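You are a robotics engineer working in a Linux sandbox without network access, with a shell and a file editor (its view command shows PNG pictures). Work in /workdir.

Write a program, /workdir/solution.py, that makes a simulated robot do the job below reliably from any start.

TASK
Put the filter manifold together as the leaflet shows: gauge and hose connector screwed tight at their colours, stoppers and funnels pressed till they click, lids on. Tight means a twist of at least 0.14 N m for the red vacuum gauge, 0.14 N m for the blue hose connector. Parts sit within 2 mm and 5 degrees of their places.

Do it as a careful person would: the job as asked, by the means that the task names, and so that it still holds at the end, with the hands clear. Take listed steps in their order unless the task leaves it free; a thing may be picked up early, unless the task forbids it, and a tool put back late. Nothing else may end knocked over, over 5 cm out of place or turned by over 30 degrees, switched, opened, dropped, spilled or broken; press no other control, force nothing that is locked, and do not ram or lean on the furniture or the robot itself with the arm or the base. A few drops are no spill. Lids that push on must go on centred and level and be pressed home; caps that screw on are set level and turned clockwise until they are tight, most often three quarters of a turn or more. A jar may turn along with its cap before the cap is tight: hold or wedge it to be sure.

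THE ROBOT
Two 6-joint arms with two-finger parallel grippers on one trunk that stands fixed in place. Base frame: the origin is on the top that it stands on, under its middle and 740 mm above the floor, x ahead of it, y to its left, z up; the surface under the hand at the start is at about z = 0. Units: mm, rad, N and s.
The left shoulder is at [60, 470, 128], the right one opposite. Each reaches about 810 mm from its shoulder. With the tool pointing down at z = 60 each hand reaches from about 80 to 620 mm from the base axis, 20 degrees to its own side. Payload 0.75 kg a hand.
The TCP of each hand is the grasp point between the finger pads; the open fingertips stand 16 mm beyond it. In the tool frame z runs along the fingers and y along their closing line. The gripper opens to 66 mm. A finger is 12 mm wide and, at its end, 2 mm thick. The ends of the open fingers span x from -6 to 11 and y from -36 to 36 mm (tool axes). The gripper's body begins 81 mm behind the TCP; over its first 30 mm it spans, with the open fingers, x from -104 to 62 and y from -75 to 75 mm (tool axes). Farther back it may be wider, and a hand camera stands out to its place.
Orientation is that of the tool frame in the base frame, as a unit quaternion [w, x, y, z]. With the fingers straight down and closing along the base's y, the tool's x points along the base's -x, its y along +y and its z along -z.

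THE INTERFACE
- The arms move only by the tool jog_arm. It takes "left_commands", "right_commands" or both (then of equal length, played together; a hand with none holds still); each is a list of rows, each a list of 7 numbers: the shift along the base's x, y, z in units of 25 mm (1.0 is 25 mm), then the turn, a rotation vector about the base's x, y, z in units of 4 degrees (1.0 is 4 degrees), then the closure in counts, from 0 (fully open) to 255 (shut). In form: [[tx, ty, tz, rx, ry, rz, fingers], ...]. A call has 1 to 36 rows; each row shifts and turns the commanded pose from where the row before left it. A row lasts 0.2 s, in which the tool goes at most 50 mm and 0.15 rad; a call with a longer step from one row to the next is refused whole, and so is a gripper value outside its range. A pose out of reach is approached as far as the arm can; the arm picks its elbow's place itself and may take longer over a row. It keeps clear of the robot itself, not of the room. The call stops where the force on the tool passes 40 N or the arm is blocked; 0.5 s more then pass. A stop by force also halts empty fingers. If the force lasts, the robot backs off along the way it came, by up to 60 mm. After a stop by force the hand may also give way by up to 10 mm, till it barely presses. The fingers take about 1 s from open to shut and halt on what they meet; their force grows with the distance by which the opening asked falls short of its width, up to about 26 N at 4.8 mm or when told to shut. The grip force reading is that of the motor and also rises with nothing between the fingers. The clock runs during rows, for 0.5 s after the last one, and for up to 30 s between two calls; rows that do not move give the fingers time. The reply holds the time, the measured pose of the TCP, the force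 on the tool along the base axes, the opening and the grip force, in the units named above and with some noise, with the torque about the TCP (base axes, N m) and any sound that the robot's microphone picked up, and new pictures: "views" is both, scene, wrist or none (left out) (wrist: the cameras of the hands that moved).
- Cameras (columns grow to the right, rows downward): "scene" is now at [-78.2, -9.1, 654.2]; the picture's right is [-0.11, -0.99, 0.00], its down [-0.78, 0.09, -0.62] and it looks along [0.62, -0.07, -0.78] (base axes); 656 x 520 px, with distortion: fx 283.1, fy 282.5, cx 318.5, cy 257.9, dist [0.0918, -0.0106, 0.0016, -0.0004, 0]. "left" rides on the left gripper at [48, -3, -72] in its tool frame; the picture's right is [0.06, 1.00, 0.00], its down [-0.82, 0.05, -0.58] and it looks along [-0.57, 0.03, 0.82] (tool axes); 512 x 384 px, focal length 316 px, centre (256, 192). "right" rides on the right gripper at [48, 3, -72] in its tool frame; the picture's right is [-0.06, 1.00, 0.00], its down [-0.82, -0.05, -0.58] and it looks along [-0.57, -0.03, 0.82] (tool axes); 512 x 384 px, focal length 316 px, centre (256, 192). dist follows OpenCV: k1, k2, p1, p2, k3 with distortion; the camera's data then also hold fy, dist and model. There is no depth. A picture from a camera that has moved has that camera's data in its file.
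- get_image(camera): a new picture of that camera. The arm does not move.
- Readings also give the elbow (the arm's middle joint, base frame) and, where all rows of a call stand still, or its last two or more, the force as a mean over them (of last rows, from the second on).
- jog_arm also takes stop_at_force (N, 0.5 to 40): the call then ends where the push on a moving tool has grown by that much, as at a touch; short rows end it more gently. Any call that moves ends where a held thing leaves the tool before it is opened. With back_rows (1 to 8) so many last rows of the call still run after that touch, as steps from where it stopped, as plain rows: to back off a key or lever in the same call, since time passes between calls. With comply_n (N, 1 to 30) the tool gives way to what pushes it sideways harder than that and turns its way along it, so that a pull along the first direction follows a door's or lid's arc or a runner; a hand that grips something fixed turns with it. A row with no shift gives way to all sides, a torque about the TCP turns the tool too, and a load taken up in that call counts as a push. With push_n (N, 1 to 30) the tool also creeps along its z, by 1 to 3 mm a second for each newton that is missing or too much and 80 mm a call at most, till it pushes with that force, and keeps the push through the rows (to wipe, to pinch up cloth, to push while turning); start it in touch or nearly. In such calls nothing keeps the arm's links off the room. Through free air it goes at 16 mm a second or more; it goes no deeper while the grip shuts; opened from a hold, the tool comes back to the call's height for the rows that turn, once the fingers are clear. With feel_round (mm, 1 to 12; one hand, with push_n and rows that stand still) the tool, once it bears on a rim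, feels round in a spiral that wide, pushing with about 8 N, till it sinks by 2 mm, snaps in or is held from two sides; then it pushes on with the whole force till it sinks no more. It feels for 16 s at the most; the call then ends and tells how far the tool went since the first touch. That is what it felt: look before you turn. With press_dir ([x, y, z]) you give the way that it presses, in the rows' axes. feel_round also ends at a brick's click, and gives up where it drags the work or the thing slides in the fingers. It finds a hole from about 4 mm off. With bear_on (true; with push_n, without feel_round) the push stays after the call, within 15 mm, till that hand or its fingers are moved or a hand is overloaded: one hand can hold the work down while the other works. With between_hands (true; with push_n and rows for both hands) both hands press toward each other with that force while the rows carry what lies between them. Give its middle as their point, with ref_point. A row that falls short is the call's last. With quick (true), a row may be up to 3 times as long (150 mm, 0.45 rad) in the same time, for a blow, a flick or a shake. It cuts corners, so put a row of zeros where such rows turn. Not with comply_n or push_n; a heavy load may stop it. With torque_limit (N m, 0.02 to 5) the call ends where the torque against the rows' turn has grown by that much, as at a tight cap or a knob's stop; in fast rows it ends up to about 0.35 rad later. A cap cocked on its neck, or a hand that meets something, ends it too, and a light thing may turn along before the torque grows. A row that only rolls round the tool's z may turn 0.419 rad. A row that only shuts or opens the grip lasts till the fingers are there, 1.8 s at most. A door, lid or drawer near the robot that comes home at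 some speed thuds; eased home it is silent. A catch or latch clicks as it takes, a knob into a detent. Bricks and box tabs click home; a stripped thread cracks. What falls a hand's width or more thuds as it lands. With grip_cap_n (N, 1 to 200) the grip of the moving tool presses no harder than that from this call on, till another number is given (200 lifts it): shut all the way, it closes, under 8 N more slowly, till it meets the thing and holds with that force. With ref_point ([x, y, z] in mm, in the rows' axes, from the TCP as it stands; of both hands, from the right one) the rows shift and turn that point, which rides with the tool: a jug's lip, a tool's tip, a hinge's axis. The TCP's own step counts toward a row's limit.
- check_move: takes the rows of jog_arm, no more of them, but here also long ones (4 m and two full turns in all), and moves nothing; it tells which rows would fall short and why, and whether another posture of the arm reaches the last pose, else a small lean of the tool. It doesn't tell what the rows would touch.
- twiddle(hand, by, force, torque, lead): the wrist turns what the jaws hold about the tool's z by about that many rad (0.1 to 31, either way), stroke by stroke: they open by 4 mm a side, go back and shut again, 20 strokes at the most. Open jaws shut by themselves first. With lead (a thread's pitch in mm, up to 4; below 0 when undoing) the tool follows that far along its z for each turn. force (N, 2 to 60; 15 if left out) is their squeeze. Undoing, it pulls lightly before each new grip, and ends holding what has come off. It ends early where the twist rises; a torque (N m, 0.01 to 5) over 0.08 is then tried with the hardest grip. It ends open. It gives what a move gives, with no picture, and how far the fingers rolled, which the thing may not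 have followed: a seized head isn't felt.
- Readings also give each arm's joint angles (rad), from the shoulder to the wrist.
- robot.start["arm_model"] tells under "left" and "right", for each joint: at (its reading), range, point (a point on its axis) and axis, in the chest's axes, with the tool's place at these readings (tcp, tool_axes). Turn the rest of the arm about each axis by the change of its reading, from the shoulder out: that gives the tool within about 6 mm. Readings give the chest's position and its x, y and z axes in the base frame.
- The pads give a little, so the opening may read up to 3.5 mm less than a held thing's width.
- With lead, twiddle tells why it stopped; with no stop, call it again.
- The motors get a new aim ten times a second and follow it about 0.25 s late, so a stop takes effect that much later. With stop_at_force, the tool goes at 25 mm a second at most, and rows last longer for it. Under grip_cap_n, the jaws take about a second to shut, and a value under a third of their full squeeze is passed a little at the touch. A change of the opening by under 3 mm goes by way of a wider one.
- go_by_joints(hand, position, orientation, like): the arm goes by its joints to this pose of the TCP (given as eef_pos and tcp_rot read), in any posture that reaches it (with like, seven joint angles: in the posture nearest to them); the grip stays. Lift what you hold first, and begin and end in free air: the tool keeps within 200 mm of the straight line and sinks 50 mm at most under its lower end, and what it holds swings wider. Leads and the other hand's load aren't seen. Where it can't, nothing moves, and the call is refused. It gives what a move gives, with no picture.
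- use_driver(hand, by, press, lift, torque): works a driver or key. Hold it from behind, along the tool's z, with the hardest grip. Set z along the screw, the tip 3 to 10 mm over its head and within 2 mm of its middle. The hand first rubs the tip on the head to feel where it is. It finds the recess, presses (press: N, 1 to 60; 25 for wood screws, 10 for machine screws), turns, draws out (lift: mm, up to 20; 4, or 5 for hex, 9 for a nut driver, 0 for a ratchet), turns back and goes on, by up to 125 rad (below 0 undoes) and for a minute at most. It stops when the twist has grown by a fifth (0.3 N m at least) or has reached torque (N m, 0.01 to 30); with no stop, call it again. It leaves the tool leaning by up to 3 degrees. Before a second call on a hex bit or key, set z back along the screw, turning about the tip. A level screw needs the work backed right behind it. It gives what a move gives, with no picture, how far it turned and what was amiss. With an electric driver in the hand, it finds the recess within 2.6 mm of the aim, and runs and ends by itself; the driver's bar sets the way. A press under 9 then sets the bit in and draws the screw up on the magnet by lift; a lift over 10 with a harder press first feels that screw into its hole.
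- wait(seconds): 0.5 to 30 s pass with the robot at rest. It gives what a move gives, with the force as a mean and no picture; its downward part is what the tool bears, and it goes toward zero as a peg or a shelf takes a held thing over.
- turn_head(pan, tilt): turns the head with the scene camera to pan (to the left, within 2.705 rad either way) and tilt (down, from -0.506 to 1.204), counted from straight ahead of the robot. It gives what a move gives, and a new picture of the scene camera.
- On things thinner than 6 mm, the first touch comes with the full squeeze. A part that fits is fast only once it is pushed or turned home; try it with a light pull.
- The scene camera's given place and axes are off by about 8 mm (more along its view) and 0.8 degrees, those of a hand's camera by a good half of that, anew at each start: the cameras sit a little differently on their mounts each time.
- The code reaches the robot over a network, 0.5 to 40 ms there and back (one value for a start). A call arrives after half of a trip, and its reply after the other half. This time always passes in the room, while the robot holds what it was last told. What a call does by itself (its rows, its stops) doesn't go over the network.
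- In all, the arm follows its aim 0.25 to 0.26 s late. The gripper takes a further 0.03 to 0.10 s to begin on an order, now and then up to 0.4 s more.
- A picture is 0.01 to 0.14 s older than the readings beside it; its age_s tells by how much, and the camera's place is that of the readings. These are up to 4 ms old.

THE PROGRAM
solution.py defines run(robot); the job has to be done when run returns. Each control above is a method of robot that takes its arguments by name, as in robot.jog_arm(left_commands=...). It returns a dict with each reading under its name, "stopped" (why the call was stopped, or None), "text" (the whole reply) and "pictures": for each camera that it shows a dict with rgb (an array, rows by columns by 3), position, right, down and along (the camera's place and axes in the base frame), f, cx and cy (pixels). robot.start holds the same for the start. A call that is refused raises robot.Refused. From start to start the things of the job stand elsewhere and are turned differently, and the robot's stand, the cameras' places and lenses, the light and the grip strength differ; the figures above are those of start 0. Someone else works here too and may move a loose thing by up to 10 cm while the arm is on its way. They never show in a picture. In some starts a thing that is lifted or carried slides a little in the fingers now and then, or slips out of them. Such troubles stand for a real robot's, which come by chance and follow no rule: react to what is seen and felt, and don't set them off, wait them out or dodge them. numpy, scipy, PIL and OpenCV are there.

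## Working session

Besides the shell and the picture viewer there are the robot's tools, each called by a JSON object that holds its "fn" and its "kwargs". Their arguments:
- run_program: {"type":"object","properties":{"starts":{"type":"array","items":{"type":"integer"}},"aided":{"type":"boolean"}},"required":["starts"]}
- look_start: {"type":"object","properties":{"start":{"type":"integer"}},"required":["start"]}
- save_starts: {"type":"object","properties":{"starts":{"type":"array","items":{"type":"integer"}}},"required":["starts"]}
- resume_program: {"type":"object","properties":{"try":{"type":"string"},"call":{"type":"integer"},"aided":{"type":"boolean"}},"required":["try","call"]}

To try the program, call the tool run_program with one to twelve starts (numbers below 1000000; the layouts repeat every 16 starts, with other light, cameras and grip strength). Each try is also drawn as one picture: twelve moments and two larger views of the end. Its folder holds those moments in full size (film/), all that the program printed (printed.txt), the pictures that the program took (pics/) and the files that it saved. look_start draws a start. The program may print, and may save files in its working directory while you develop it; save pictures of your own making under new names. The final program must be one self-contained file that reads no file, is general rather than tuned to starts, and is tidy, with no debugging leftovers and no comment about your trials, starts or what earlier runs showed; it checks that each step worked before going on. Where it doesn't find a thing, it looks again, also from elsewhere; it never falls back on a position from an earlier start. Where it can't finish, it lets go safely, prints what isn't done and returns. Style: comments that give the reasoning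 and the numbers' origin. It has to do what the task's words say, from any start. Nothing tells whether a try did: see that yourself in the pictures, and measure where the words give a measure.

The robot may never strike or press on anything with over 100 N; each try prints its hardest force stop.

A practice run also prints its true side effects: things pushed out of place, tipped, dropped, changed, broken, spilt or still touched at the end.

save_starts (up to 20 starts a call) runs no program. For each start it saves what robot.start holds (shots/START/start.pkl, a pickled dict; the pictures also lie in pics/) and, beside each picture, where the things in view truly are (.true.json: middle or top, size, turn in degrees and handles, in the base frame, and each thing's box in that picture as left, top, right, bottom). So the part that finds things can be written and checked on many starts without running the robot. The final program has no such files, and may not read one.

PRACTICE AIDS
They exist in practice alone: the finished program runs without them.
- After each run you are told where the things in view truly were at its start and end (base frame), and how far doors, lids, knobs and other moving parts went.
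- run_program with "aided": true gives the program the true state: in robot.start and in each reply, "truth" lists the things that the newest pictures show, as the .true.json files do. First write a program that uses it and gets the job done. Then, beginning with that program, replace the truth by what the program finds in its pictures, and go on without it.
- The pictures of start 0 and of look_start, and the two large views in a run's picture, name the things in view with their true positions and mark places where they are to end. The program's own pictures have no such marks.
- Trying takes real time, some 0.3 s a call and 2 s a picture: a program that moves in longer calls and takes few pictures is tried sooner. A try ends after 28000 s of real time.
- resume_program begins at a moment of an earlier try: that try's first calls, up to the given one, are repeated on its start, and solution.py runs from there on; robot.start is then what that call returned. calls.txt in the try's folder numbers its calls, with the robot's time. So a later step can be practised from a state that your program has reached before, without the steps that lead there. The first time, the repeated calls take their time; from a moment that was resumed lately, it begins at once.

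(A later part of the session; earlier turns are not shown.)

View /workdir/tmp/a.png

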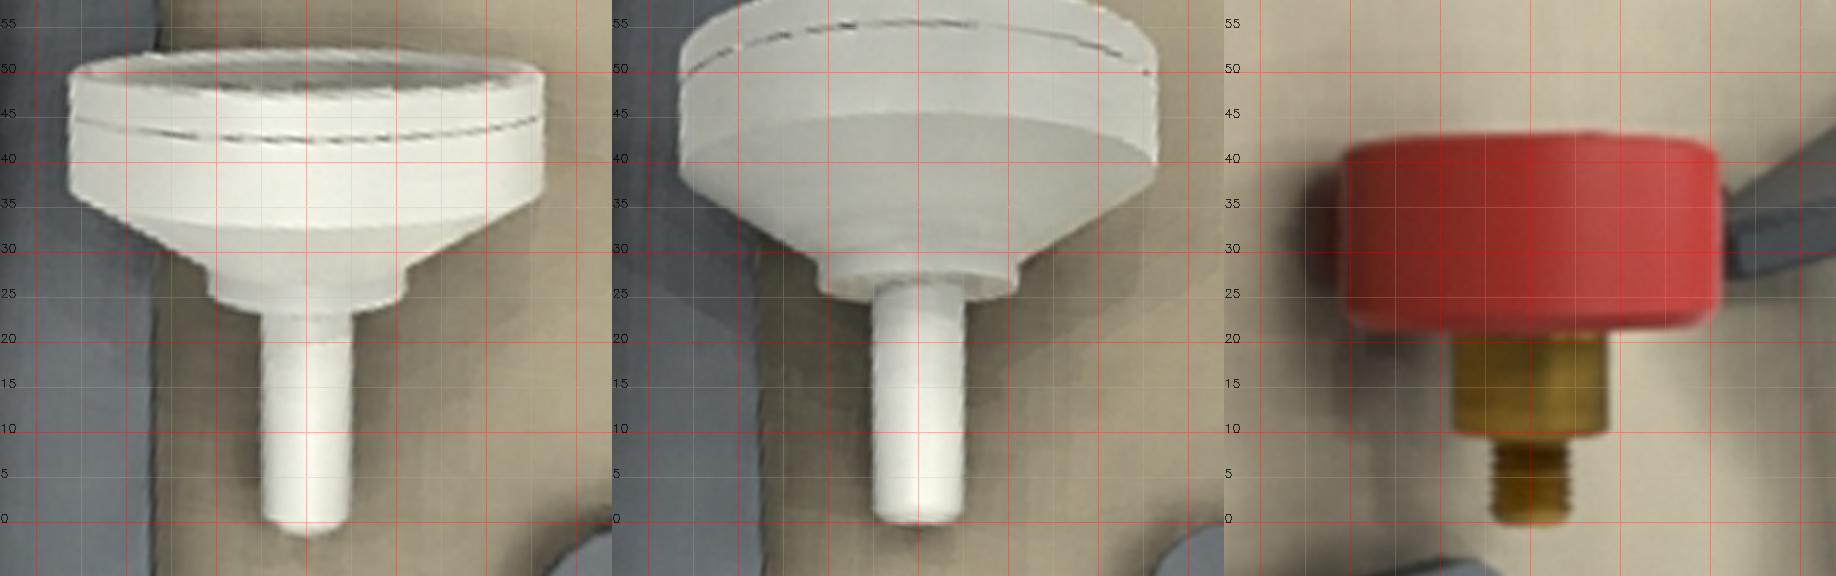

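View /workdir/tmp/b.png

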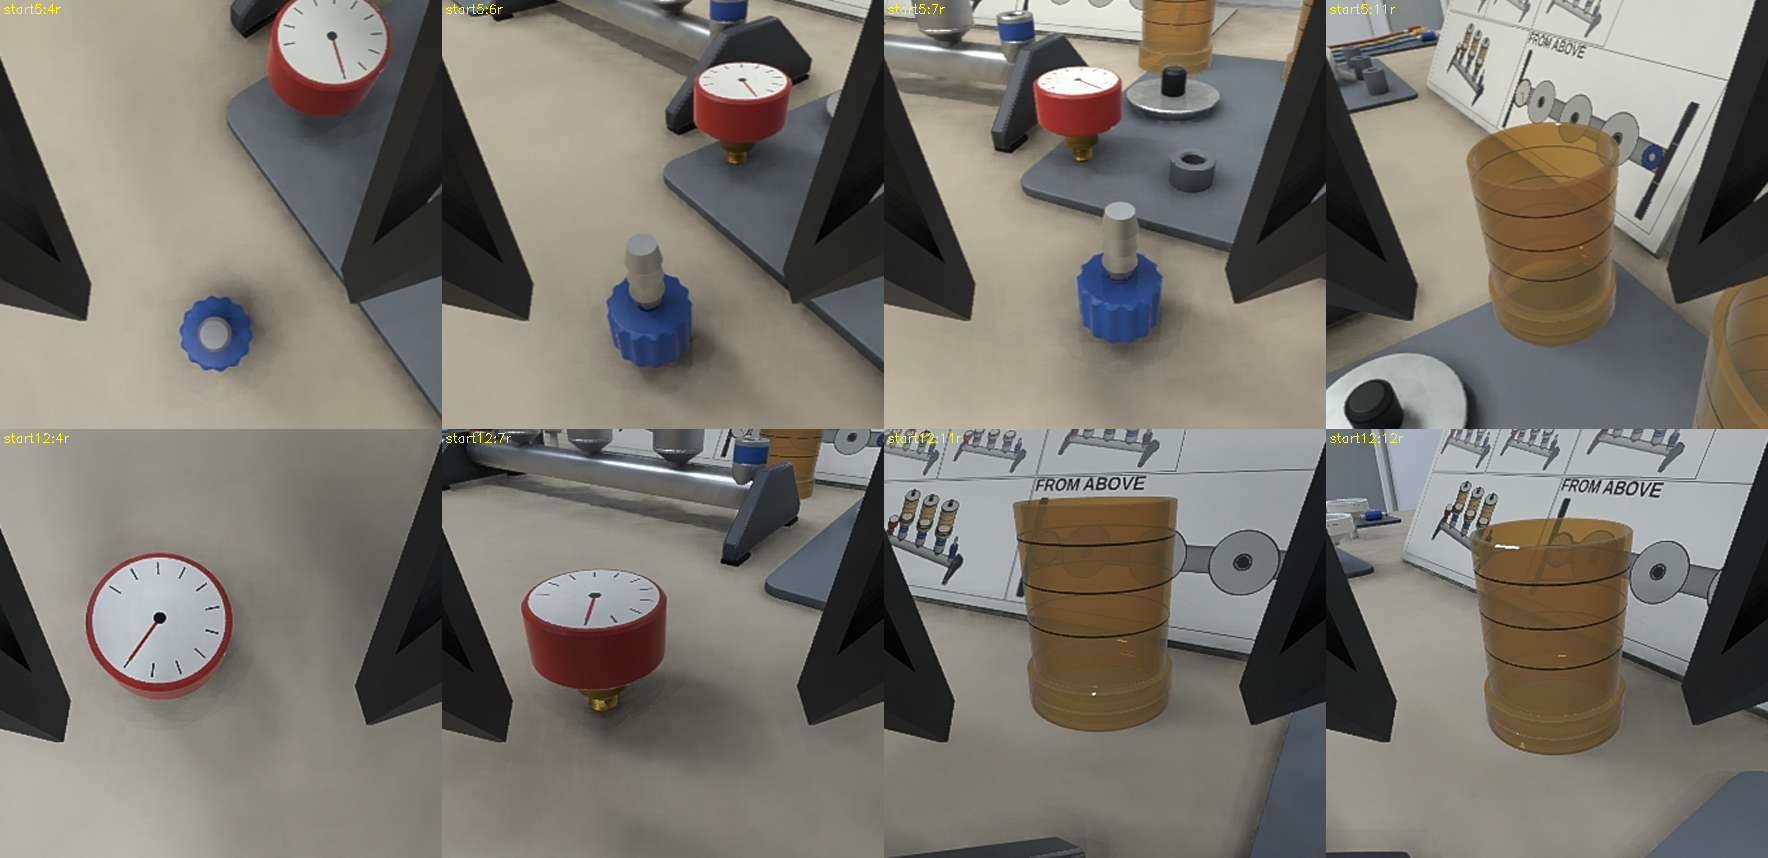

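```bash
cd /workdir; ls; ls dev; wc -l dev/*.py; cat solution.py | head -60
```

```text
dev
mont.py
pics
runs
shots
solution.py
start0
tile.py
tmp
__pycache__
ba.py
exp_util.py
fit_man.py
fit_parts.py
fit_parts2.py
fric.py
fric2.py
fric3.py
harness.py
kcal.py
kerr.py
kfit.py
kin.py
show.py
vis0.py
   58 dev/ba.py
   60 dev/exp_util.py
   30 dev/fit_man.py
   23 dev/fit_parts.py
   23 dev/fit_parts2.py
   20 dev/fric.py
   17 dev/fric2.py
    6 dev/fric3.py
   25 dev/harness.py
   21 dev/kcal.py
   17 dev/kerr.py
   34 dev/kfit.py
   40 dev/kin.py
   23 dev/show.py
  117 dev/vis0.py
  514 total
import sys; sys.path.insert(0,'/workdir/dev')
from exp_util import *
def run(robot):
    x=X(robot)
    T=robot.start['truth']
    man=[t for t in T if t['name']=='steel manifold'][0]; mc=np.array(man['centre']); yaw=rad(man['yaw']); u=np.array([np.cos(yaw),np.sin(yaw),0])
    key=tuple(mc[:2]); rng=np.random.default_rng(int(mc[0]))
    x.sync('left',[300,330,250],toolR(-0.6,0)); x.sync('right',[300,-330,250],toolR(0.6,0))
    x.r.get_image(camera='scene')
    def around(h,t,d,views):
        for i,(tilt,daz) in enumerate(views): x.view(h,t,d,tilt,daz,via=170 if i==0 else None)
    import builtins, exp_util; exp_util.print=lambda *a:None
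    if key in((303,-147),(329,-116)):   # friction
        posts=[([330,-120,170],0),([300,-330,130],0),([360,-110,170],35)] if key==(303,-147) else [([420,-200,150],0),([200,-200,130],20),([340,-140,200],10)]
        for p,tilt in posts:
            Q={}
            for h in('left','right'):
                pp=np.array(p)*([1,-1,1] if h=='left' else 1); R=toolR(np.arctan2(*(pp-SH[h])[1::-1]),rad(tilt)); jgo(x,h,pp,R); Q[h]=ik(h,pp,R)
            x.r.tag='fric'; d=np.zeros(6); s=np.ones(6)
            for i in range(70):
                flip=(rng.random(6)<.15)|(d*s>np.array([12,40,25,15,20,15])*1e-3); s[flip]*=-1
                if rng.random()>.15: d=d+s*rng.uniform(.3,1.7,6)*np.array([2.5,9,5,3,4,3])*1e-3
                x.last=x.r.jog_arm(**{h+'_commands':jrows(x,h,Q[h]+d) for h in Q})
            x.r.tag='wait'
            for w in(.5,1,2,4,8): x.r.wait(seconds=w)
            x.r.tag=''
        return
    if key==(323,-79): # 12
        around('right',[135,-265,22],140,[(-20,0),(0,0),(15,0),(20,-30)])
        around('right',[469,-191,40],170,[(-20,0),(0,0),(20,0),(35,0),(30,20)])
    if key==(277,-27): # 5
        around('right',[165,-270,25],140,[(-20,0),(0,0),(15,0),(20,-30)])
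        around('right',[403,-230,45],170,[(-20,0),(0,0),(20,0),(20,30)])
    for h in('right','left'):
        c=x.cmd[h][0]; x.path(h,[([c[0],c[1],max(c[2],200)],None)]); n=0; x.r.tag='cal'
        while n<22:
            t=mc+u*rng.uniform(-120,120)+[0,0,20]; p,R=x.view_pose(h,t,rng.uniform(190,330),rng.uniform(-20,35),rng.uniform(-110,110) if n%2 else rng.uniform(-30,30))
            q=ik(h,p,R)
            if q is None or p[2]<150 or p[0]<170 or p[0]>400 or q[4]<.6 or abs(q[5])>2.4 or fk(h,q,True)[3][3][0]>430 or fk(h,q,True)[3][3][0]<150 or (p-R[:,2]*90)[2]<190: continue
            jgo(x,h,p,R,views='wrist',hold=1); n+=1
        sg=1 if h=='left' else -1; x.r.tag=''; jgo(x,h,[300,330*sg,250],toolR(-0.6*sg,0))
```

```bash
cd /workdir/dev; cat kin.py harness.py exp_util.py
```

```text
import numpy as np
from scipy.spatial.transform import Rotation as Rot
np.set_printoptions(precision=2, suppress=True, linewidth=170)
def qR(q): return Rot.from_quat([q[1],q[2],q[3],q[0]]).as_matrix()
def Rq(R):
    x,y,z,w=Rot.from_matrix(R).as_quat(); return [w,x,y,z]
def exp(v): return Rot.from_rotvec(v).as_matrix()
def log(R): return Rot.from_matrix(R).as_rotvec()
def Rx(a): c,s=np.cos(a),np.sin(a); return np.array([[1,0,0],[0,c,-s],[0,s,c]])
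def Ry(a): c,s=np.cos(a),np.sin(a); return np.array([[c,0,s],[0,1,0],[-s,0,c]])
def Rz(a): c,s=np.cos(a),np.sin(a); return np.array([[c,-s,0],[s,c,0],[0,0,1]])
L1,A1,L2,L3=305.94,0.1974,300.,199.7
SH={'left':np.array([60,470,128.]),'right':np.array([60,-470,128.])}
M=np.diag([1.,-1,1])
LO=np.array([-3.054,-1.815,0.035,-3.054,-1.832,-3.054]); HI=np.array([3.054,1.221,3.106,3.054,2.199,3.054])
def q6(r,h): return np.array(r[h+'_joint angles'])[[0,1,3,4,5,6]]
def fk(h,q,full=False):
    R0=Rz(q[0]); e=R0@Ry(q[1]+A1)@[0,0,L1]
    R2=R0@Ry(q[1]+q[2]); w=e+R2@[0,0,L2]
    R3=R2@Rz(q[3]); R4=R3@Ry(q[4]); R=R4@Rz(q[5]); p=w+R[:,2]*L3
    ax=np.array([[0,0,1.],R0[:,1],R0[:,1],R2[:,2],R3[:,1],R[:,2]]); pt=np.array([[0,0,0],[0,0,0],e,w,w,w])
    if h=='left': p=M@p; R=M@R@M; ax=-ax@M; pt=pt@M
    p=p+SH[h]; pt=pt+SH[h]
    return (p,R,ax,pt) if full else (p,R)
def jac(h,q):
    p,R,ax,pt=fk(h,q,True)
    return np.vstack([np.cross(ax,p-pt).T,ax.T])
def ik(h,p,R):
    p=np.array(p,float)-SH[h]
    if h=='left': p=M@p; R=M@R@M
    w=p-R[:,2]*L3; d=np.linalg.norm(w)
    if d>L1+L2-2 or d<120: return None
    q0=np.arctan2(w[1],w[0]); a=np.arctan2(np.hypot(w[0],w[1]),w[2])
    b=np.arccos((L1**2+d*d-L2**2)/(2*L1*d)); g=np.arccos((L2**2+d*d-L1**2)/(2*L2*d))
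    q1=a-b-A1; q2=a+g-q1
    W=(Rz(q0)@Ry(q1+q2)).T@R
    q=np.array([q0,q1,q2,np.arctan2(W[1,2],W[0,2]),np.arccos(np.clip(W[2,2],-1,1)),np.arctan2(W[2,1],-W[2,0])])
    return q if (q>LO).all() and (q<HI).all() else None
DOWN=np.diag([-1.,1,-1])
def toolR(az,tilt): return Rz(az)@Ry(-tilt)@DOWN
import pickle, time, numpy as np, cv2
from kin import *
class Logged:
    def __init__(s,robot):
        s.r=robot; s.start=robot.start; s.Refused=robot.Refused; s.f=open('log.pkl','wb'); s.n=0; s.tag=''
        s.dump('start',{},robot.start,0)
    def dump(s,name,kw,r,dt):
        r=dict(r)
        if r.get('pictures'):
            r['pictures']={c:dict(p,rgb=cv2.imencode('.png',p['rgb'])[1]) for c,p in r['pictures'].items()}
        pickle.dump(dict(n=s.n,name=name,kw=kw,r=r,dt=dt,tag=s.tag),s.f); s.f.flush(); s.n+=1
    def __getattr__(s,name):
        def f(**kw):
            t=time.time(); r=getattr(s.r,name)(**kw); s.dump(name,kw,r,time.time()-t); return r
        return f
def load(path,pics=True):
    out=[]
    with open(path,'rb') as f:
        while True:
            try: e=pickle.load(f)
            except (EOFError,pickle.UnpicklingError): break
            if pics:
                for p in (e['r'].get('pictures') or {}).values(): p['rgb']=cv2.imdecode(p['rgb'],1)
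            out.append(e)
    return out
import numpy as np, time
from kin import *
from harness import Logged
rad=np.radians
CAM={'left':(np.array([48,-3,-72.]),np.array([-0.567,0.034,0.823])),'right':(np.array([48,3,-72.]),np.array([-0.567,-0.034,0.823]))}
class X:
    def __init__(s,robot):
        s.r=Logged(robot); s.last=robot.start
        s.cmd={h:[np.array(s.last[h+'_eef_pos']),qR(s.last[h+'_tcp_rot'])] for h in('left','right')}
        s.g={'left':0,'right':0}
    def sync(s,h,p,R):
        q=ik(h,p,R)
        s.last=s.r.go_by_joints(hand=h,position=list(map(float,p)),orientation=Rq(R),like=list(np.insert(q,2,0)))
        s.cmd[h]=[np.array(p,float),R]
    def path(s,h,pts,g=None,views='none',v=40,w=0.13,hold=0,**kw):
        if g is not None: s.g[h]=g
        rows=[]
        for p,R in pts:
            p=np.array(p,float); R=s.cmd[h][1] if R is None else R
            d=p-s.cmd[h][0]; rv=log(R@s.cmd[h][1].T)
            n=int(max(1,np.ceil(np.linalg.norm(d)/v),np.ceil(np.linalg.norm(rv)/w)))
            rows+=[list(d/n/25)+list(np.degrees(rv)/n/4)+[s.g[h]]]*n
            s.cmd[h]=[p,R]
        rows+=[[0]*6+[s.g[h]]]*hold
        while rows:
            s.last=s.r.jog_arm(**{h+'_commands':rows[:36]},views=views if len(rows)<=36 else 'none',**kw); rows=rows[36:]
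            if s.last['stopped']: print('STOP',s.last['stopped'])
        return s.last
    def go(s,h,p,R=None,**kw): return s.path(h,[(p,R)],**kw)
    def err(s,h):
        r=s.last
        return np.array(r[h+'_eef_pos'])-s.cmd[h][0],np.degrees(log(qR(r[h+'_tcp_rot'])@s.cmd[h][1].T))
    def view_pose(s,h,t,d,tilt,daz=0):
        t=np.array(t,float); az=np.arctan2(*(t-SH[h])[1::-1])+rad(daz)
        R=toolR(az,rad(tilt)); c,a=CAM[h]
        return t-R@(c+a*d),R
    def view(s,h,t,d,tilt,daz=0,via=None):
        p,R=s.view_pose(h,t,d,tilt,daz)
        if ik(h,p,R) is None: print('unreachable',h,t,d,tilt,daz); return
        pts=[(p,R)]
        if via:
            c=s.cmd[h][0]; pts=[([c[0],c[1],max(via,c[2])],None),([p[0],p[1],max(via,p[2])],R),(p,R)]
        s.path(h,pts,views='wrist',hold=1)
        print(s.r.n-1,h,t,d,tilt,daz,*s.err(h))
def jrows(x,h,q,g=None,v=40,w=0.13):
    q0=ik(h,*x.cmd[h]); rows=[]
    if g is not None: x.g[h]=g
    for n in range(1,200):
        P=[fk(h,q0+(q-q0)*k/n) for k in range(n+1)]; P[0]=x.cmd[h]
        D=[(b[0]-a[0],log(b[1]@a[1].T)) for a,b in zip(P,P[1:])]
        if all(np.linalg.norm(d)<v and np.linalg.norm(r)<w for d,r in D): break
    x.cmd[h]=list(P[-1])
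    return [list(d/25)+list(np.degrees(r)/4)+[x.g[h]] for d,r in D]
def jgo(x,h,p,R,views='none',hold=0):
    q=ik(h,p,R)
    if q is None: return False
    rows=jrows(x,h,q)+[[0]*6+[x.g[h]]]*hold
    while rows:
        x.last=x.r.jog_arm(**{h+'_commands':rows[:36]},views=views if len(rows)<=36 else 'none'); rows=rows[36:]
    return True
```

```bash
cd /workdir/dev; cat vis0.py ba.py fit_man.py show.py
```

```text
import numpy as np, cv2
from kin import *
def unit(v): return v/np.linalg.norm(v,axis=-1,keepdims=True)
def frame(a):
    a=unit(np.array(a,float)); x=unit(np.cross([0,1,0] if abs(a[1])<.9 else [1,0,0],a)); return np.array([x,np.cross(a,x),a]).T
class Cam:
    def __init__(s,pic):
        R=np.array([pic['right'],pic['down'],pic['along']],float).T; u,_,v=np.linalg.svd(R); s.R=u@v
        s.c=np.array(pic['position'],float); s.f=np.array([pic['f'],pic.get('fy',pic['f'])]); s.c0=np.array([pic['cx'],pic['cy']])-0.5
        s.dist=pic.get('dist'); s.rgb=pic['rgb']; s.img=cv2.GaussianBlur(s.rgb.astype(np.float32),(0,0),0.6)
    def proj(s,P,R=None,c=None):
        X=(P-(s.c if c is None else c))@(s.R if R is None else R); u=X[...,:2]/np.maximum(X[...,2:],1)
        if s.dist is not None:
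            k1,k2,p1,p2,k3=s.dist; x,y=u[...,0],u[...,1]; r2=x*x+y*y; k=1+r2*(k1+r2*(k2+r2*k3))
            u=np.stack([x*k+2*p1*x*y+p2*(r2+2*x*x),y*k+p1*(r2+2*y*y)+2*p2*x*y],-1)
        return u*s.f+s.c0
class Lathe:
    # profile runs counter-clockwise in (r,z): out along the bottom, up the outside, in along the top. third value: edge weight, fourth: weight of the outline of the next segment
    def __init__(s,prof,p=(0,0,0),a=(0,0,1),opaque=True):
        prof=np.array(prof,float); s.v=prof[:,:2]; s.we=prof[:,2]; s.ws=prof[:-1,3]; s.p=np.array(p,float); s.F=frame(a); s.opaque=opaque
        d=np.diff(s.v,axis=0); s.n=unit(np.stack([d[:,1],-d[:,0]],1))
        n=np.vstack([s.n[:1],s.n])+np.vstack([s.n,s.n[-1:]]); s.vn=unit(n)
        dz=np.where(np.abs(d[:,1])<1e-3,1e-3,d[:,1]); s.k=d[:,0]/dz; s.z0=s.v[:-1,1]; s.zlo=np.minimum(s.z0,s.z0+dz); s.zhi=np.maximum(s.z0,s.z0+dz)
    def hit(s,eye,P):
        o=(eye-s.p)@s.F; d=(P-eye)@s.F
        r=s.v[:-1,0]+s.k*(o[2]-s.z0); kd=s.k*d[:,2:]
        A=(d[:,0]**2+d[:,1]**2)[:,None]-kd**2; B=(d[:,:2]@o[:2])[:,None]-r*kd; C=o[:2]@o[:2]-r*r
        D=B*B-A*C; sq=np.sqrt(np.maximum(D,0)); best=np.full(len(P),np.inf)
        with np.errstate(all='ignore'):
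            for t in((-B-sq)/A,(-B+sq)/A):
                z=o[2]+t*d[:,2:]
                best=np.minimum(best,np.where((D>0)&(t>0)&(z>=s.zlo)&(z<=s.zhi),t,np.inf).min(1))
        return best
    def samples(s,eye,plan=None,step=2.0):
        o=(eye-s.p)@s.F; rho=np.hypot(o[0],o[1]); ph=np.arctan2(o[1],o[0])
        if plan is None:
            plan=[]
            for i in np.nonzero(s.we)[0]:
                K=max(12,int(2*np.pi*s.v[i,0]/step)); plan.append((0,i,np.arange(K)*2*np.pi/K))
            for i in np.nonzero(s.ws)[0]:
                K=max(1,int(np.linalg.norm(s.v[i+1]-s.v[i])/step))
                for sg in(-1,1): plan.append((sg,i,(np.arange(K)+.5)/K))
        P=[];T=[];N=[];W=[]
        for kind,i,t in plan:
            if kind==0:
                an=t; r=np.full(len(t),s.v[i,0]); z=np.full(len(t),s.v[i,1]); n=s.vn[i]; w=s.we[i]
                T.append(np.stack([-np.sin(an),np.cos(an),0*an],1))
            else:
                n=s.n[i]; cs=(n@s.v[i]-n[1]*o[2])/(n[0]*rho+1e-9); w=s.ws[i]*(abs(cs)<.98)
                an=np.full(len(t),ph+kind*np.arccos(np.clip(cs,-1,1))); d=s.v[i+1]-s.v[i]; r=s.v[i,0]+t*d[0]; z=s.v[i,1]+t*d[1]
                T.append(unit(np.stack([d[0]*np.cos(an),d[0]*np.sin(an),d[1]+0*an],1)))
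            c,sn=np.cos(an),np.sin(an)
            P.append(np.stack([r*c,r*sn,z],1)); N.append(np.stack([n[0]*c,n[0]*sn,n[1]+0*c],1)); W.append(np.full(len(t),w))
        return np.vstack(P)@s.F.T+s.p,np.vstack(T)@s.F.T,np.vstack(N)@s.F.T,np.concatenate(W),plan
def visible(prims,eye,Q):
    ok=np.ones(len(Q),bool)
    for b in prims:
        if b.opaque: ok&=b.hit(eye,Q)>1
    return ok
def profiles(cam,uv,n,R,step=.5,tw=1.0):
    t=np.stack([-n[:,1],n[:,0]],1); s=np.arange(-R-1,R+1+1e-6,step); acc=0
    for k in(-tw,0,tw):
        m=(uv[:,None]+s[None,:,None]*n[:,None]+k*t[:,None]).astype(np.float32)
        acc=acc+cv2.remap(cam.img,m[...,0],m[...,1],cv2.INTER_LINEAR,borderMode=cv2.BORDER_REPLICATE)/3
    g=np.linalg.norm(acc[:,2:]-acc[:,:-2],axis=2)/(2*step)/1.732
    return s[1:-1],g
def peaks(s,g,R,sig):
    pk=(g[:,1:-1]>g[:,:-2])&(g[:,1:-1]>=g[:,2:])&(np.abs(s[1:-1])<=R)
    sc=np.where(pk,np.minimum(g[:,1:-1],25)*np.exp(-.5*(s[1:-1]/sig)**2),0); j=sc.argmax(1)+1; i=np.arange(len(g))
    a,b,c=g[i,j-1],g[i,j],g[i,j+1]; off=s[j]+(s[1]-s[0])*.5*(a-c)/np.minimum(a-2*b+c,-1e-6)
    return np.where(sc.max(1)>0,off,0),np.where(sc.max(1)>0,b,0)
def normals(cam,P,T,R=None,c=None):
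    uv=cam.proj(P,R,c); t=unit(cam.proj(P+.05*T,R,c)-uv+1e-12); return uv,np.stack([t[:,1],-t[:,0]],1)
def dark_mask(cam):
    g=cam.rgb.max(2); m=(cv2.GaussianBlur(g,(0,0),1.5)<62).astype(np.uint8)
    n,l=cv2.connectedComponents(m); keep=set(l[-1])|set(l[200:,0])|set(l[200:,-1]); keep.discard(0)
    return cv2.dilate(np.isin(l,list(keep)).astype(np.uint8),np.ones((9,9),np.uint8))>0
def inside(cam,uv,mask=None):
    h,w=cam.rgb.shape[:2]; ok=(uv[:,0]>2)&(uv[:,0]<w-3)&(uv[:,1]>2)&(uv[:,1]<h-3)
    if mask is not None:
        i=np.clip(uv.round().astype(int),0,[w-1,h-1]); ok&=~mask[i[:,1],i[:,0]]
    return ok
def shift_search(cam,uv,n,w,R,scales=(1,)):
    im=cv2.GaussianBlur(cam.img,(0,0),1.0); gx=cv2.Sobel(im,-1,1,0)/8; gy=cv2.Sobel(im,-1,0,1)/8
    xx,xy,yy=(gx*gx).mean(2),(gx*gy).mean(2),(gy*gy).mean(2); m=np.sqrt(xx+yy)+1e-6; k=np.minimum(m,8)/8/m**2
    c2,s2=(xx-yy)*k,2*xy*k; pad=R+40; c2=np.pad(c2,pad); s2=np.pad(s2,pad); best=(-1e9,)
    ctr=uv.mean(0); a,b=(n[:,0]**2-n[:,1]**2)*w,2*n[:,0]*n[:,1]*w
    for sc in scales:
        q=np.clip(((uv-ctr)*sc+ctr).round().astype(int),-39,[cam.rgb.shape[1]+38,cam.rgb.shape[0]+38])+pad; S=0
        for (x,y),ai,bi in zip(q,a,b): S=S+ai*c2[y-R:y+R+1,x-R:x+R+1]+bi*s2[y-R:y+R+1,x-R:x+R+1]
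        j=np.unravel_index(S.argmax(),S.shape)
        if S[j]>best[0]: best=(S[j],(uv-ctr)*sc+ctr+[j[1]-R,j[0]-R])
    return best[0]/w.sum(),best[1]
class Prism:
    # convex solid between two polygons A and B (same vertex count)
    def __init__(s,A,B,w=1.0,skip=()):
        A,B=np.array(A,float),np.array(B,float); n=len(A); c=(A.mean(0)+B.mean(0))/2; s.opaque=True; s.w=w
        faces=[A,B]+[np.array([A[i],A[(i+1)%n],B[(i+1)%n],B[i]]) for i in range(n)]
        N=[unit(np.cross(f[2]-f[0],f[3%len(f)]-f[1])) for f in faces]
        s.N=np.array([m*np.sign(m@(f.mean(0)-c)) for m,f in zip(N,faces)]); s.d=np.array([m@f.mean(0) for m,f in zip(s.N,faces)])
        s.E=[]
        for i in range(n):
            j=(i+1)%n
            if i not in skip: s.E+=[(A[i],A[j],0,2+i),(B[i],B[j],1,2+i)]
            s.E.append((A[j],B[j],2+i,2+j))
    def hit(s,eye,P):
        den=(P-eye)@s.N.T
        with np.errstate(all='ignore'): t=(s.d-s.N@eye)/den
        a=np.where(den<0,t,0).max(1); b=np.where(den>=0,t,np.inf).min(1)
        return np.where(a<b,a,np.inf)
    def samples(s,eye,plan=None,step=2.5):
        if plan is None:
            fr=s.N@eye>s.d; plan=[(k,max(1,int(np.linalg.norm(e[1]-e[0])/step))) for k,e in enumerate(s.E) if fr[e[2]]!=fr[e[3]]]
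        P=[];T=[];N=[]
        for k,K in plan:
            a,b,i,j=s.E[k]; t=(np.arange(K)[:,None]+.5)/K; P.append(a+t*(b-a)); T.append(np.tile(unit(b-a),(K,1))); N.append(np.tile(unit(s.N[i]+s.N[j]),(K,1)))
        P=np.vstack(P); return P,np.vstack(T),np.vstack(N),np.full(len(P),s.w),plan
# multi-view fit of shape parameters with free camera poses
from vis0 import *
from harness import load
from scipy.optimize import least_squares
class View:
    def __init__(s,e,Rw=np.eye(3),pw=np.zeros(3),name=''):
        s.h,pic=list(e['r']['pictures'].items())[0]; s.cam=Cam(pic); s.e=e; s.name=name; s.Rw,s.pw=Rw,np.array(pw,float)
        s.R0=Rw.T@s.cam.R; s.c0=Rw.T@(s.cam.c-pw); s.x=np.zeros(6); s.mask=dark_mask(s.cam); s.piv=s.c0+s.R0[:,2]*150
    def pose(s,x=None):
        x=s.x if x is None else x; D=exp(x[3:]*.01); return D@s.R0,s.piv+D@(s.c0-s.piv)+x[:3]
    def gather(s,prims):
        R,c=s.pose(); o=[b.samples(c) for b in prims]; s.plans=[k[4] for k in o]; P,T,N,W=[np.concatenate([k[i] for k in o]) for i in range(4)]
        uv,n=normals(s.cam,P,T,R,c); s.ok=(W>0)&inside(s.cam,uv,s.mask)&visible(prims,c,P+.15*N)&((P-c)@R[:,2]>20)
        s.P,s.uv,s.n,s.w=P[s.ok],uv[s.ok],n[s.ok],W[s.ok]
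    def coarse(s,prims,R=30,scales=(.94,.97,1,1.03,1.06)):
        s.gather(prims); s.score,t=shift_search(s.cam,s.uv,s.n,s.w,R,scales)
        s.x=least_squares(lambda x:np.r_[(s.cam.proj(s.P,*s.pose(x))-t).ravel()/3,x[3:]/.3],s.x).x
    def match(s,prims,R):
        s.gather(prims); off,g=peaks(*profiles(s.cam,s.uv,s.n,R),R,R*.7); s.t=s.uv+off[:,None]*s.n; s.off=off; s.g=g; s.ww=s.w*np.minimum(g/8,1)/(1+(off/(R*.4))**2)
    def res(s,x=None,prims=None):
        R,c=s.pose(x); P=s.P if prims is None else np.concatenate([b.samples(c,pl)[0] for b,pl in zip(prims,s.plans)])[s.ok]
        return ((s.cam.proj(P,R,c)-s.t)*s.n).sum(1)*np.sqrt(s.ww)
    def refine(s,prims,Rs=(6,4,3,2),sig=np.array([10,10,10,5,5,5])):
        for R in Rs:
            s.match(prims,R); s.x=least_squares(lambda x:np.r_[s.res(x),x/sig],s.x,max_nfev=4).x
    def draw(s,prims,sc=3,size=None):
        s.match(prims,2); im=cv2.resize(s.cam.rgb[...,::-1],None,fx=sc,fy=sc,interpolation=cv2.INTER_CUBIC)
        for (u,v),o,g in zip((s.uv+.5)*sc-.5,s.off,s.g): cv2.circle(im,(int(u*8),int(v*8)),8,(0,255,0) if abs(o)<.7 and g>2 else (0,0,255),-1,cv2.LINE_AA,3)
        if size:
            c=((s.uv.min(0)+s.uv.max(0))/2*sc); im=cv2.getRectSubPix(im,size,(float(int(c[0])),float(int(c[1]))))
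        im=im[::-1,::-1].copy(); cv2.putText(im,s.name,(3,13),0,.45,(0,255,255),1); return im
def bundle(views,make,par,free,Rs=(3,2,2,1.5,1.5),sig=np.array([10,10,10,5,5,5]),psig=1.5):
    p0=dict(par)
    for R in Rs:
        prims=make(par); G=len(free); H=np.eye(G+6*len(views))*0; b=np.zeros(len(H))
        alts=[make({**par,k:par[k]+.01}) for k in free]
        for i,v in enumerate(views):
            v.match(prims,R); r=v.res(); J=[(v.res(None,a)-r)/.01 for a in alts]+[(v.res(v.x+np.eye(6)[k]*.01)-r)/.01 for k in range(6)]; J=np.array(J).T
            ix=np.r_[np.arange(G),G+6*i+np.arange(6)]; H[np.ix_(ix,ix)]+=J.T@J; b[ix]+=J.T@r
            H[ix[G:],ix[G:]]+=1/sig**2; b[ix[G:]]+=v.x/sig**2
        H[range(G),range(G)]+=1/psig**2; b[:G]+=np.array([par[k]-p0[k] for k in free])/psig**2
        d=-np.linalg.solve(H,b)
        for k,dd in zip(free,d): par[k]+=dd
        for i,v in enumerate(views): v.x=v.x+d[G+6*i:G+6*i+6]
    print({k:round(float(par[k]),2) for k in free},'rms',np.sqrt(np.mean([np.mean(v.res()**2) for v in views])).round(2))
    return par
def sheet(ims,cols,out='/workdir/tmp/a.png'):
    ims=list(ims)
    while len(ims)%cols: ims.append(np.zeros_like(ims[0]))
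    cv2.imwrite(out,np.vstack([np.hstack(ims[i:i+cols]) for i in range(0,len(ims),cols)]))
def quality(v,prims):
    v.match(prims,2); return float((v.w*np.minimum(v.g/6,1)*np.exp(-(v.off/.8)**2)).sum()/v.w.sum())
def multistart(v,prims,R=40,k=6,rot=3,seed=0,x0=None):
    rng=np.random.default_rng(seed); best=(quality(v,prims),v.x.copy()); base=v.x.copy() if x0 is None else x0
    for i in range(k):
        v.x=base+np.r_[0,0,0,rng.normal(size=3)*rot*(i>0)]; v.coarse(prims,R); v.refine(prims,(4,3,3,2,2)); q=quality(v,prims)
        if q>best[0]: best=(q,v.x.copy())
    v.q,v.x=best
from ba import *
import pickle
par=dict(cs=84,ps=140.2,cr=18.2,ct=75,cri=15.2,crc=16.8,cb=50.5,pr=11.2,pt=62,ph=4.4,phc=6.1,b0=48.3,b1=58.5,tr=12.6,tz=29,cz=1.6,pz=1.6,fi=152,fo=161,fw=60,fb=3,fe=12,ft=50,fy=15)
def make(p):
    o=[]
    for x in(-p['cs'],0,p['cs']):
        o.append(Lathe([(0,p['cb']-4,0,0),(p['cr']-4,p['cb']-2,0,0),(p['cr'],p['cb'],.5,1),(p['cr'],p['ct'],1,0),(p['crc'],p['ct'],0,0),(p['cri'],p['ct']-p['cz'],1,0),(p['cri'],p['cb']+3,0,0),(0,p['cb']+3,0,0)],(x,0,0)))
    for x in(-p['ps'],p['ps']):
        o.append(Lathe([(0,36,0,0),(p['pr'],36,0,0),(p['pr'],p['b0'],1,1),(p['pr'],p['b1'],1,0),(p['pr'],p['pt'],1,0),(p['phc'],p['pt'],0,0),(p['ph'],p['pt']-p['pz'],1,0),(p['ph'],50,0,0),(0,50,0,0)],(x,0,0)))
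    o.append(Lathe([(0,-150,0,0),(p['tr'],-150,0,0),(p['tr'],-125,0,.5),(p['tr'],125,0,0),(p['tr'],150,0,0),(0,150,0,0)],(0,0,p['tz']),(1,0,0)))
    poly=[(-p['fw'],p['fb']),(p['fw'],p['fb']),(p['fw'],p['fe']),(p['fy'],p['ft']),(-p['fy'],p['ft']),(-p['fw'],p['fe'])]
    for s in(-1,1): o.append(Prism([(s*p['fi'],*k) for k in poly],[(s*p['fo'],*k) for k in poly],skip=(0,)))
    return o
def views():
    V=[]
    for run,ns in[('004_start0',[17,18,19,20,21,23,24,25,26,27,28,29,30,31]),('004_start11',[11,12,13,14,16,17,18]),('004_start2',[12,13,14,15,16,17,18,19,21,22,23]),('004_start7',[12,13,14,15,17,18,19])]:
        L=load(f'/workdir/runs/{run}/log.pkl'); m=[t for t in L[0]['r']['truth'] if t['name']=='steel manifold'][0]
        for n in ns: V.append(View(L[n],Rz(np.radians(m['yaw'])),[*m['centre'][:2],0],f'{run[9:]}:{n}'))
    return V
if __name__=='__main__':
    V=views()
    for v in V: multistart(v,make(par),k=4)
    print([round(float(v.q),2) for v in V])
    free=[k for k in par if k not in('ct','cs','crc','phc','fb')]
    for k in range(2): bundle([v for v in V if v.q>.4],make,par,free,Rs=(5,4,3,2,2))
    for v in V: multistart(v,make(par),k=4,seed=1,x0=np.zeros(6))
    for k in range(2): bundle([v for v in V if v.q>.45],make,par,free)
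    print([round(quality(v,make(par)),2) for v in V])
    sheet([V[i].draw(make(par),1.3) for i in(1,2,4,9,10,15)],3)
    pickle.dump((par,[(v.name,v.x) for v in V]),open('/workdir/tmp/man.pkl','wb'))
import sys, cv2, numpy as np
sys.path.insert(0,'/workdir/dev')
from harness import load
# show.py out cols scale crop(x0,y0,x1,y1|-) run:n[,n..][:cam] ...   wrist pictures are turned by 180 deg
out,cols,sc,crop=sys.argv[1],int(sys.argv[2]),float(sys.argv[3]),sys.argv[4]
ims=[]
for a in sys.argv[5:]:
    a=a.split(':'); L=load(f'/workdir/runs/{a[0]}/log.pkl',pics=False); ns=[]
    for t in a[1].split(','):
        if '-' in t: i,j=t.split('-'); ns+=range(int(i),int(j)+1)
        else: ns.append(int(t))
    for e in L:
        if e['n'] in ns:
            for c,p in (e['r'].get('pictures') or {}).items():
                if len(a)>2 and c!=a[2]: continue
                im=cv2.imdecode(p['rgb'],1)[...,::-1]
                if c!='scene': im=im[::-1,::-1]
                if crop!='-': x0,y0,x1,y1=map(int,crop.split(',')); im=im[y0:y1,x0:x1]
                im=cv2.resize(np.ascontiguousarray(im),None,fx=sc,fy=sc,interpolation=cv2.INTER_CUBIC if sc>1 else cv2.INTER_AREA)
                if ims and im.shape!=ims[0].shape: im=cv2.resize(im,ims[0].shape[1::-1],interpolation=cv2.INTER_AREA)
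                cv2.putText(im,f"{a[0][4:]}:{e['n']}{c[0]} {e['tag'][:28]}",(3,13),0,0.42,(0,255,255),1); ims.append(im)
while len(ims)%cols: ims.append(np.zeros_like(ims[0]))
cv2.imwrite(out,np.vstack([np.hstack(ims[i:i+cols]) for i in range(0,len(ims),cols)]))
```

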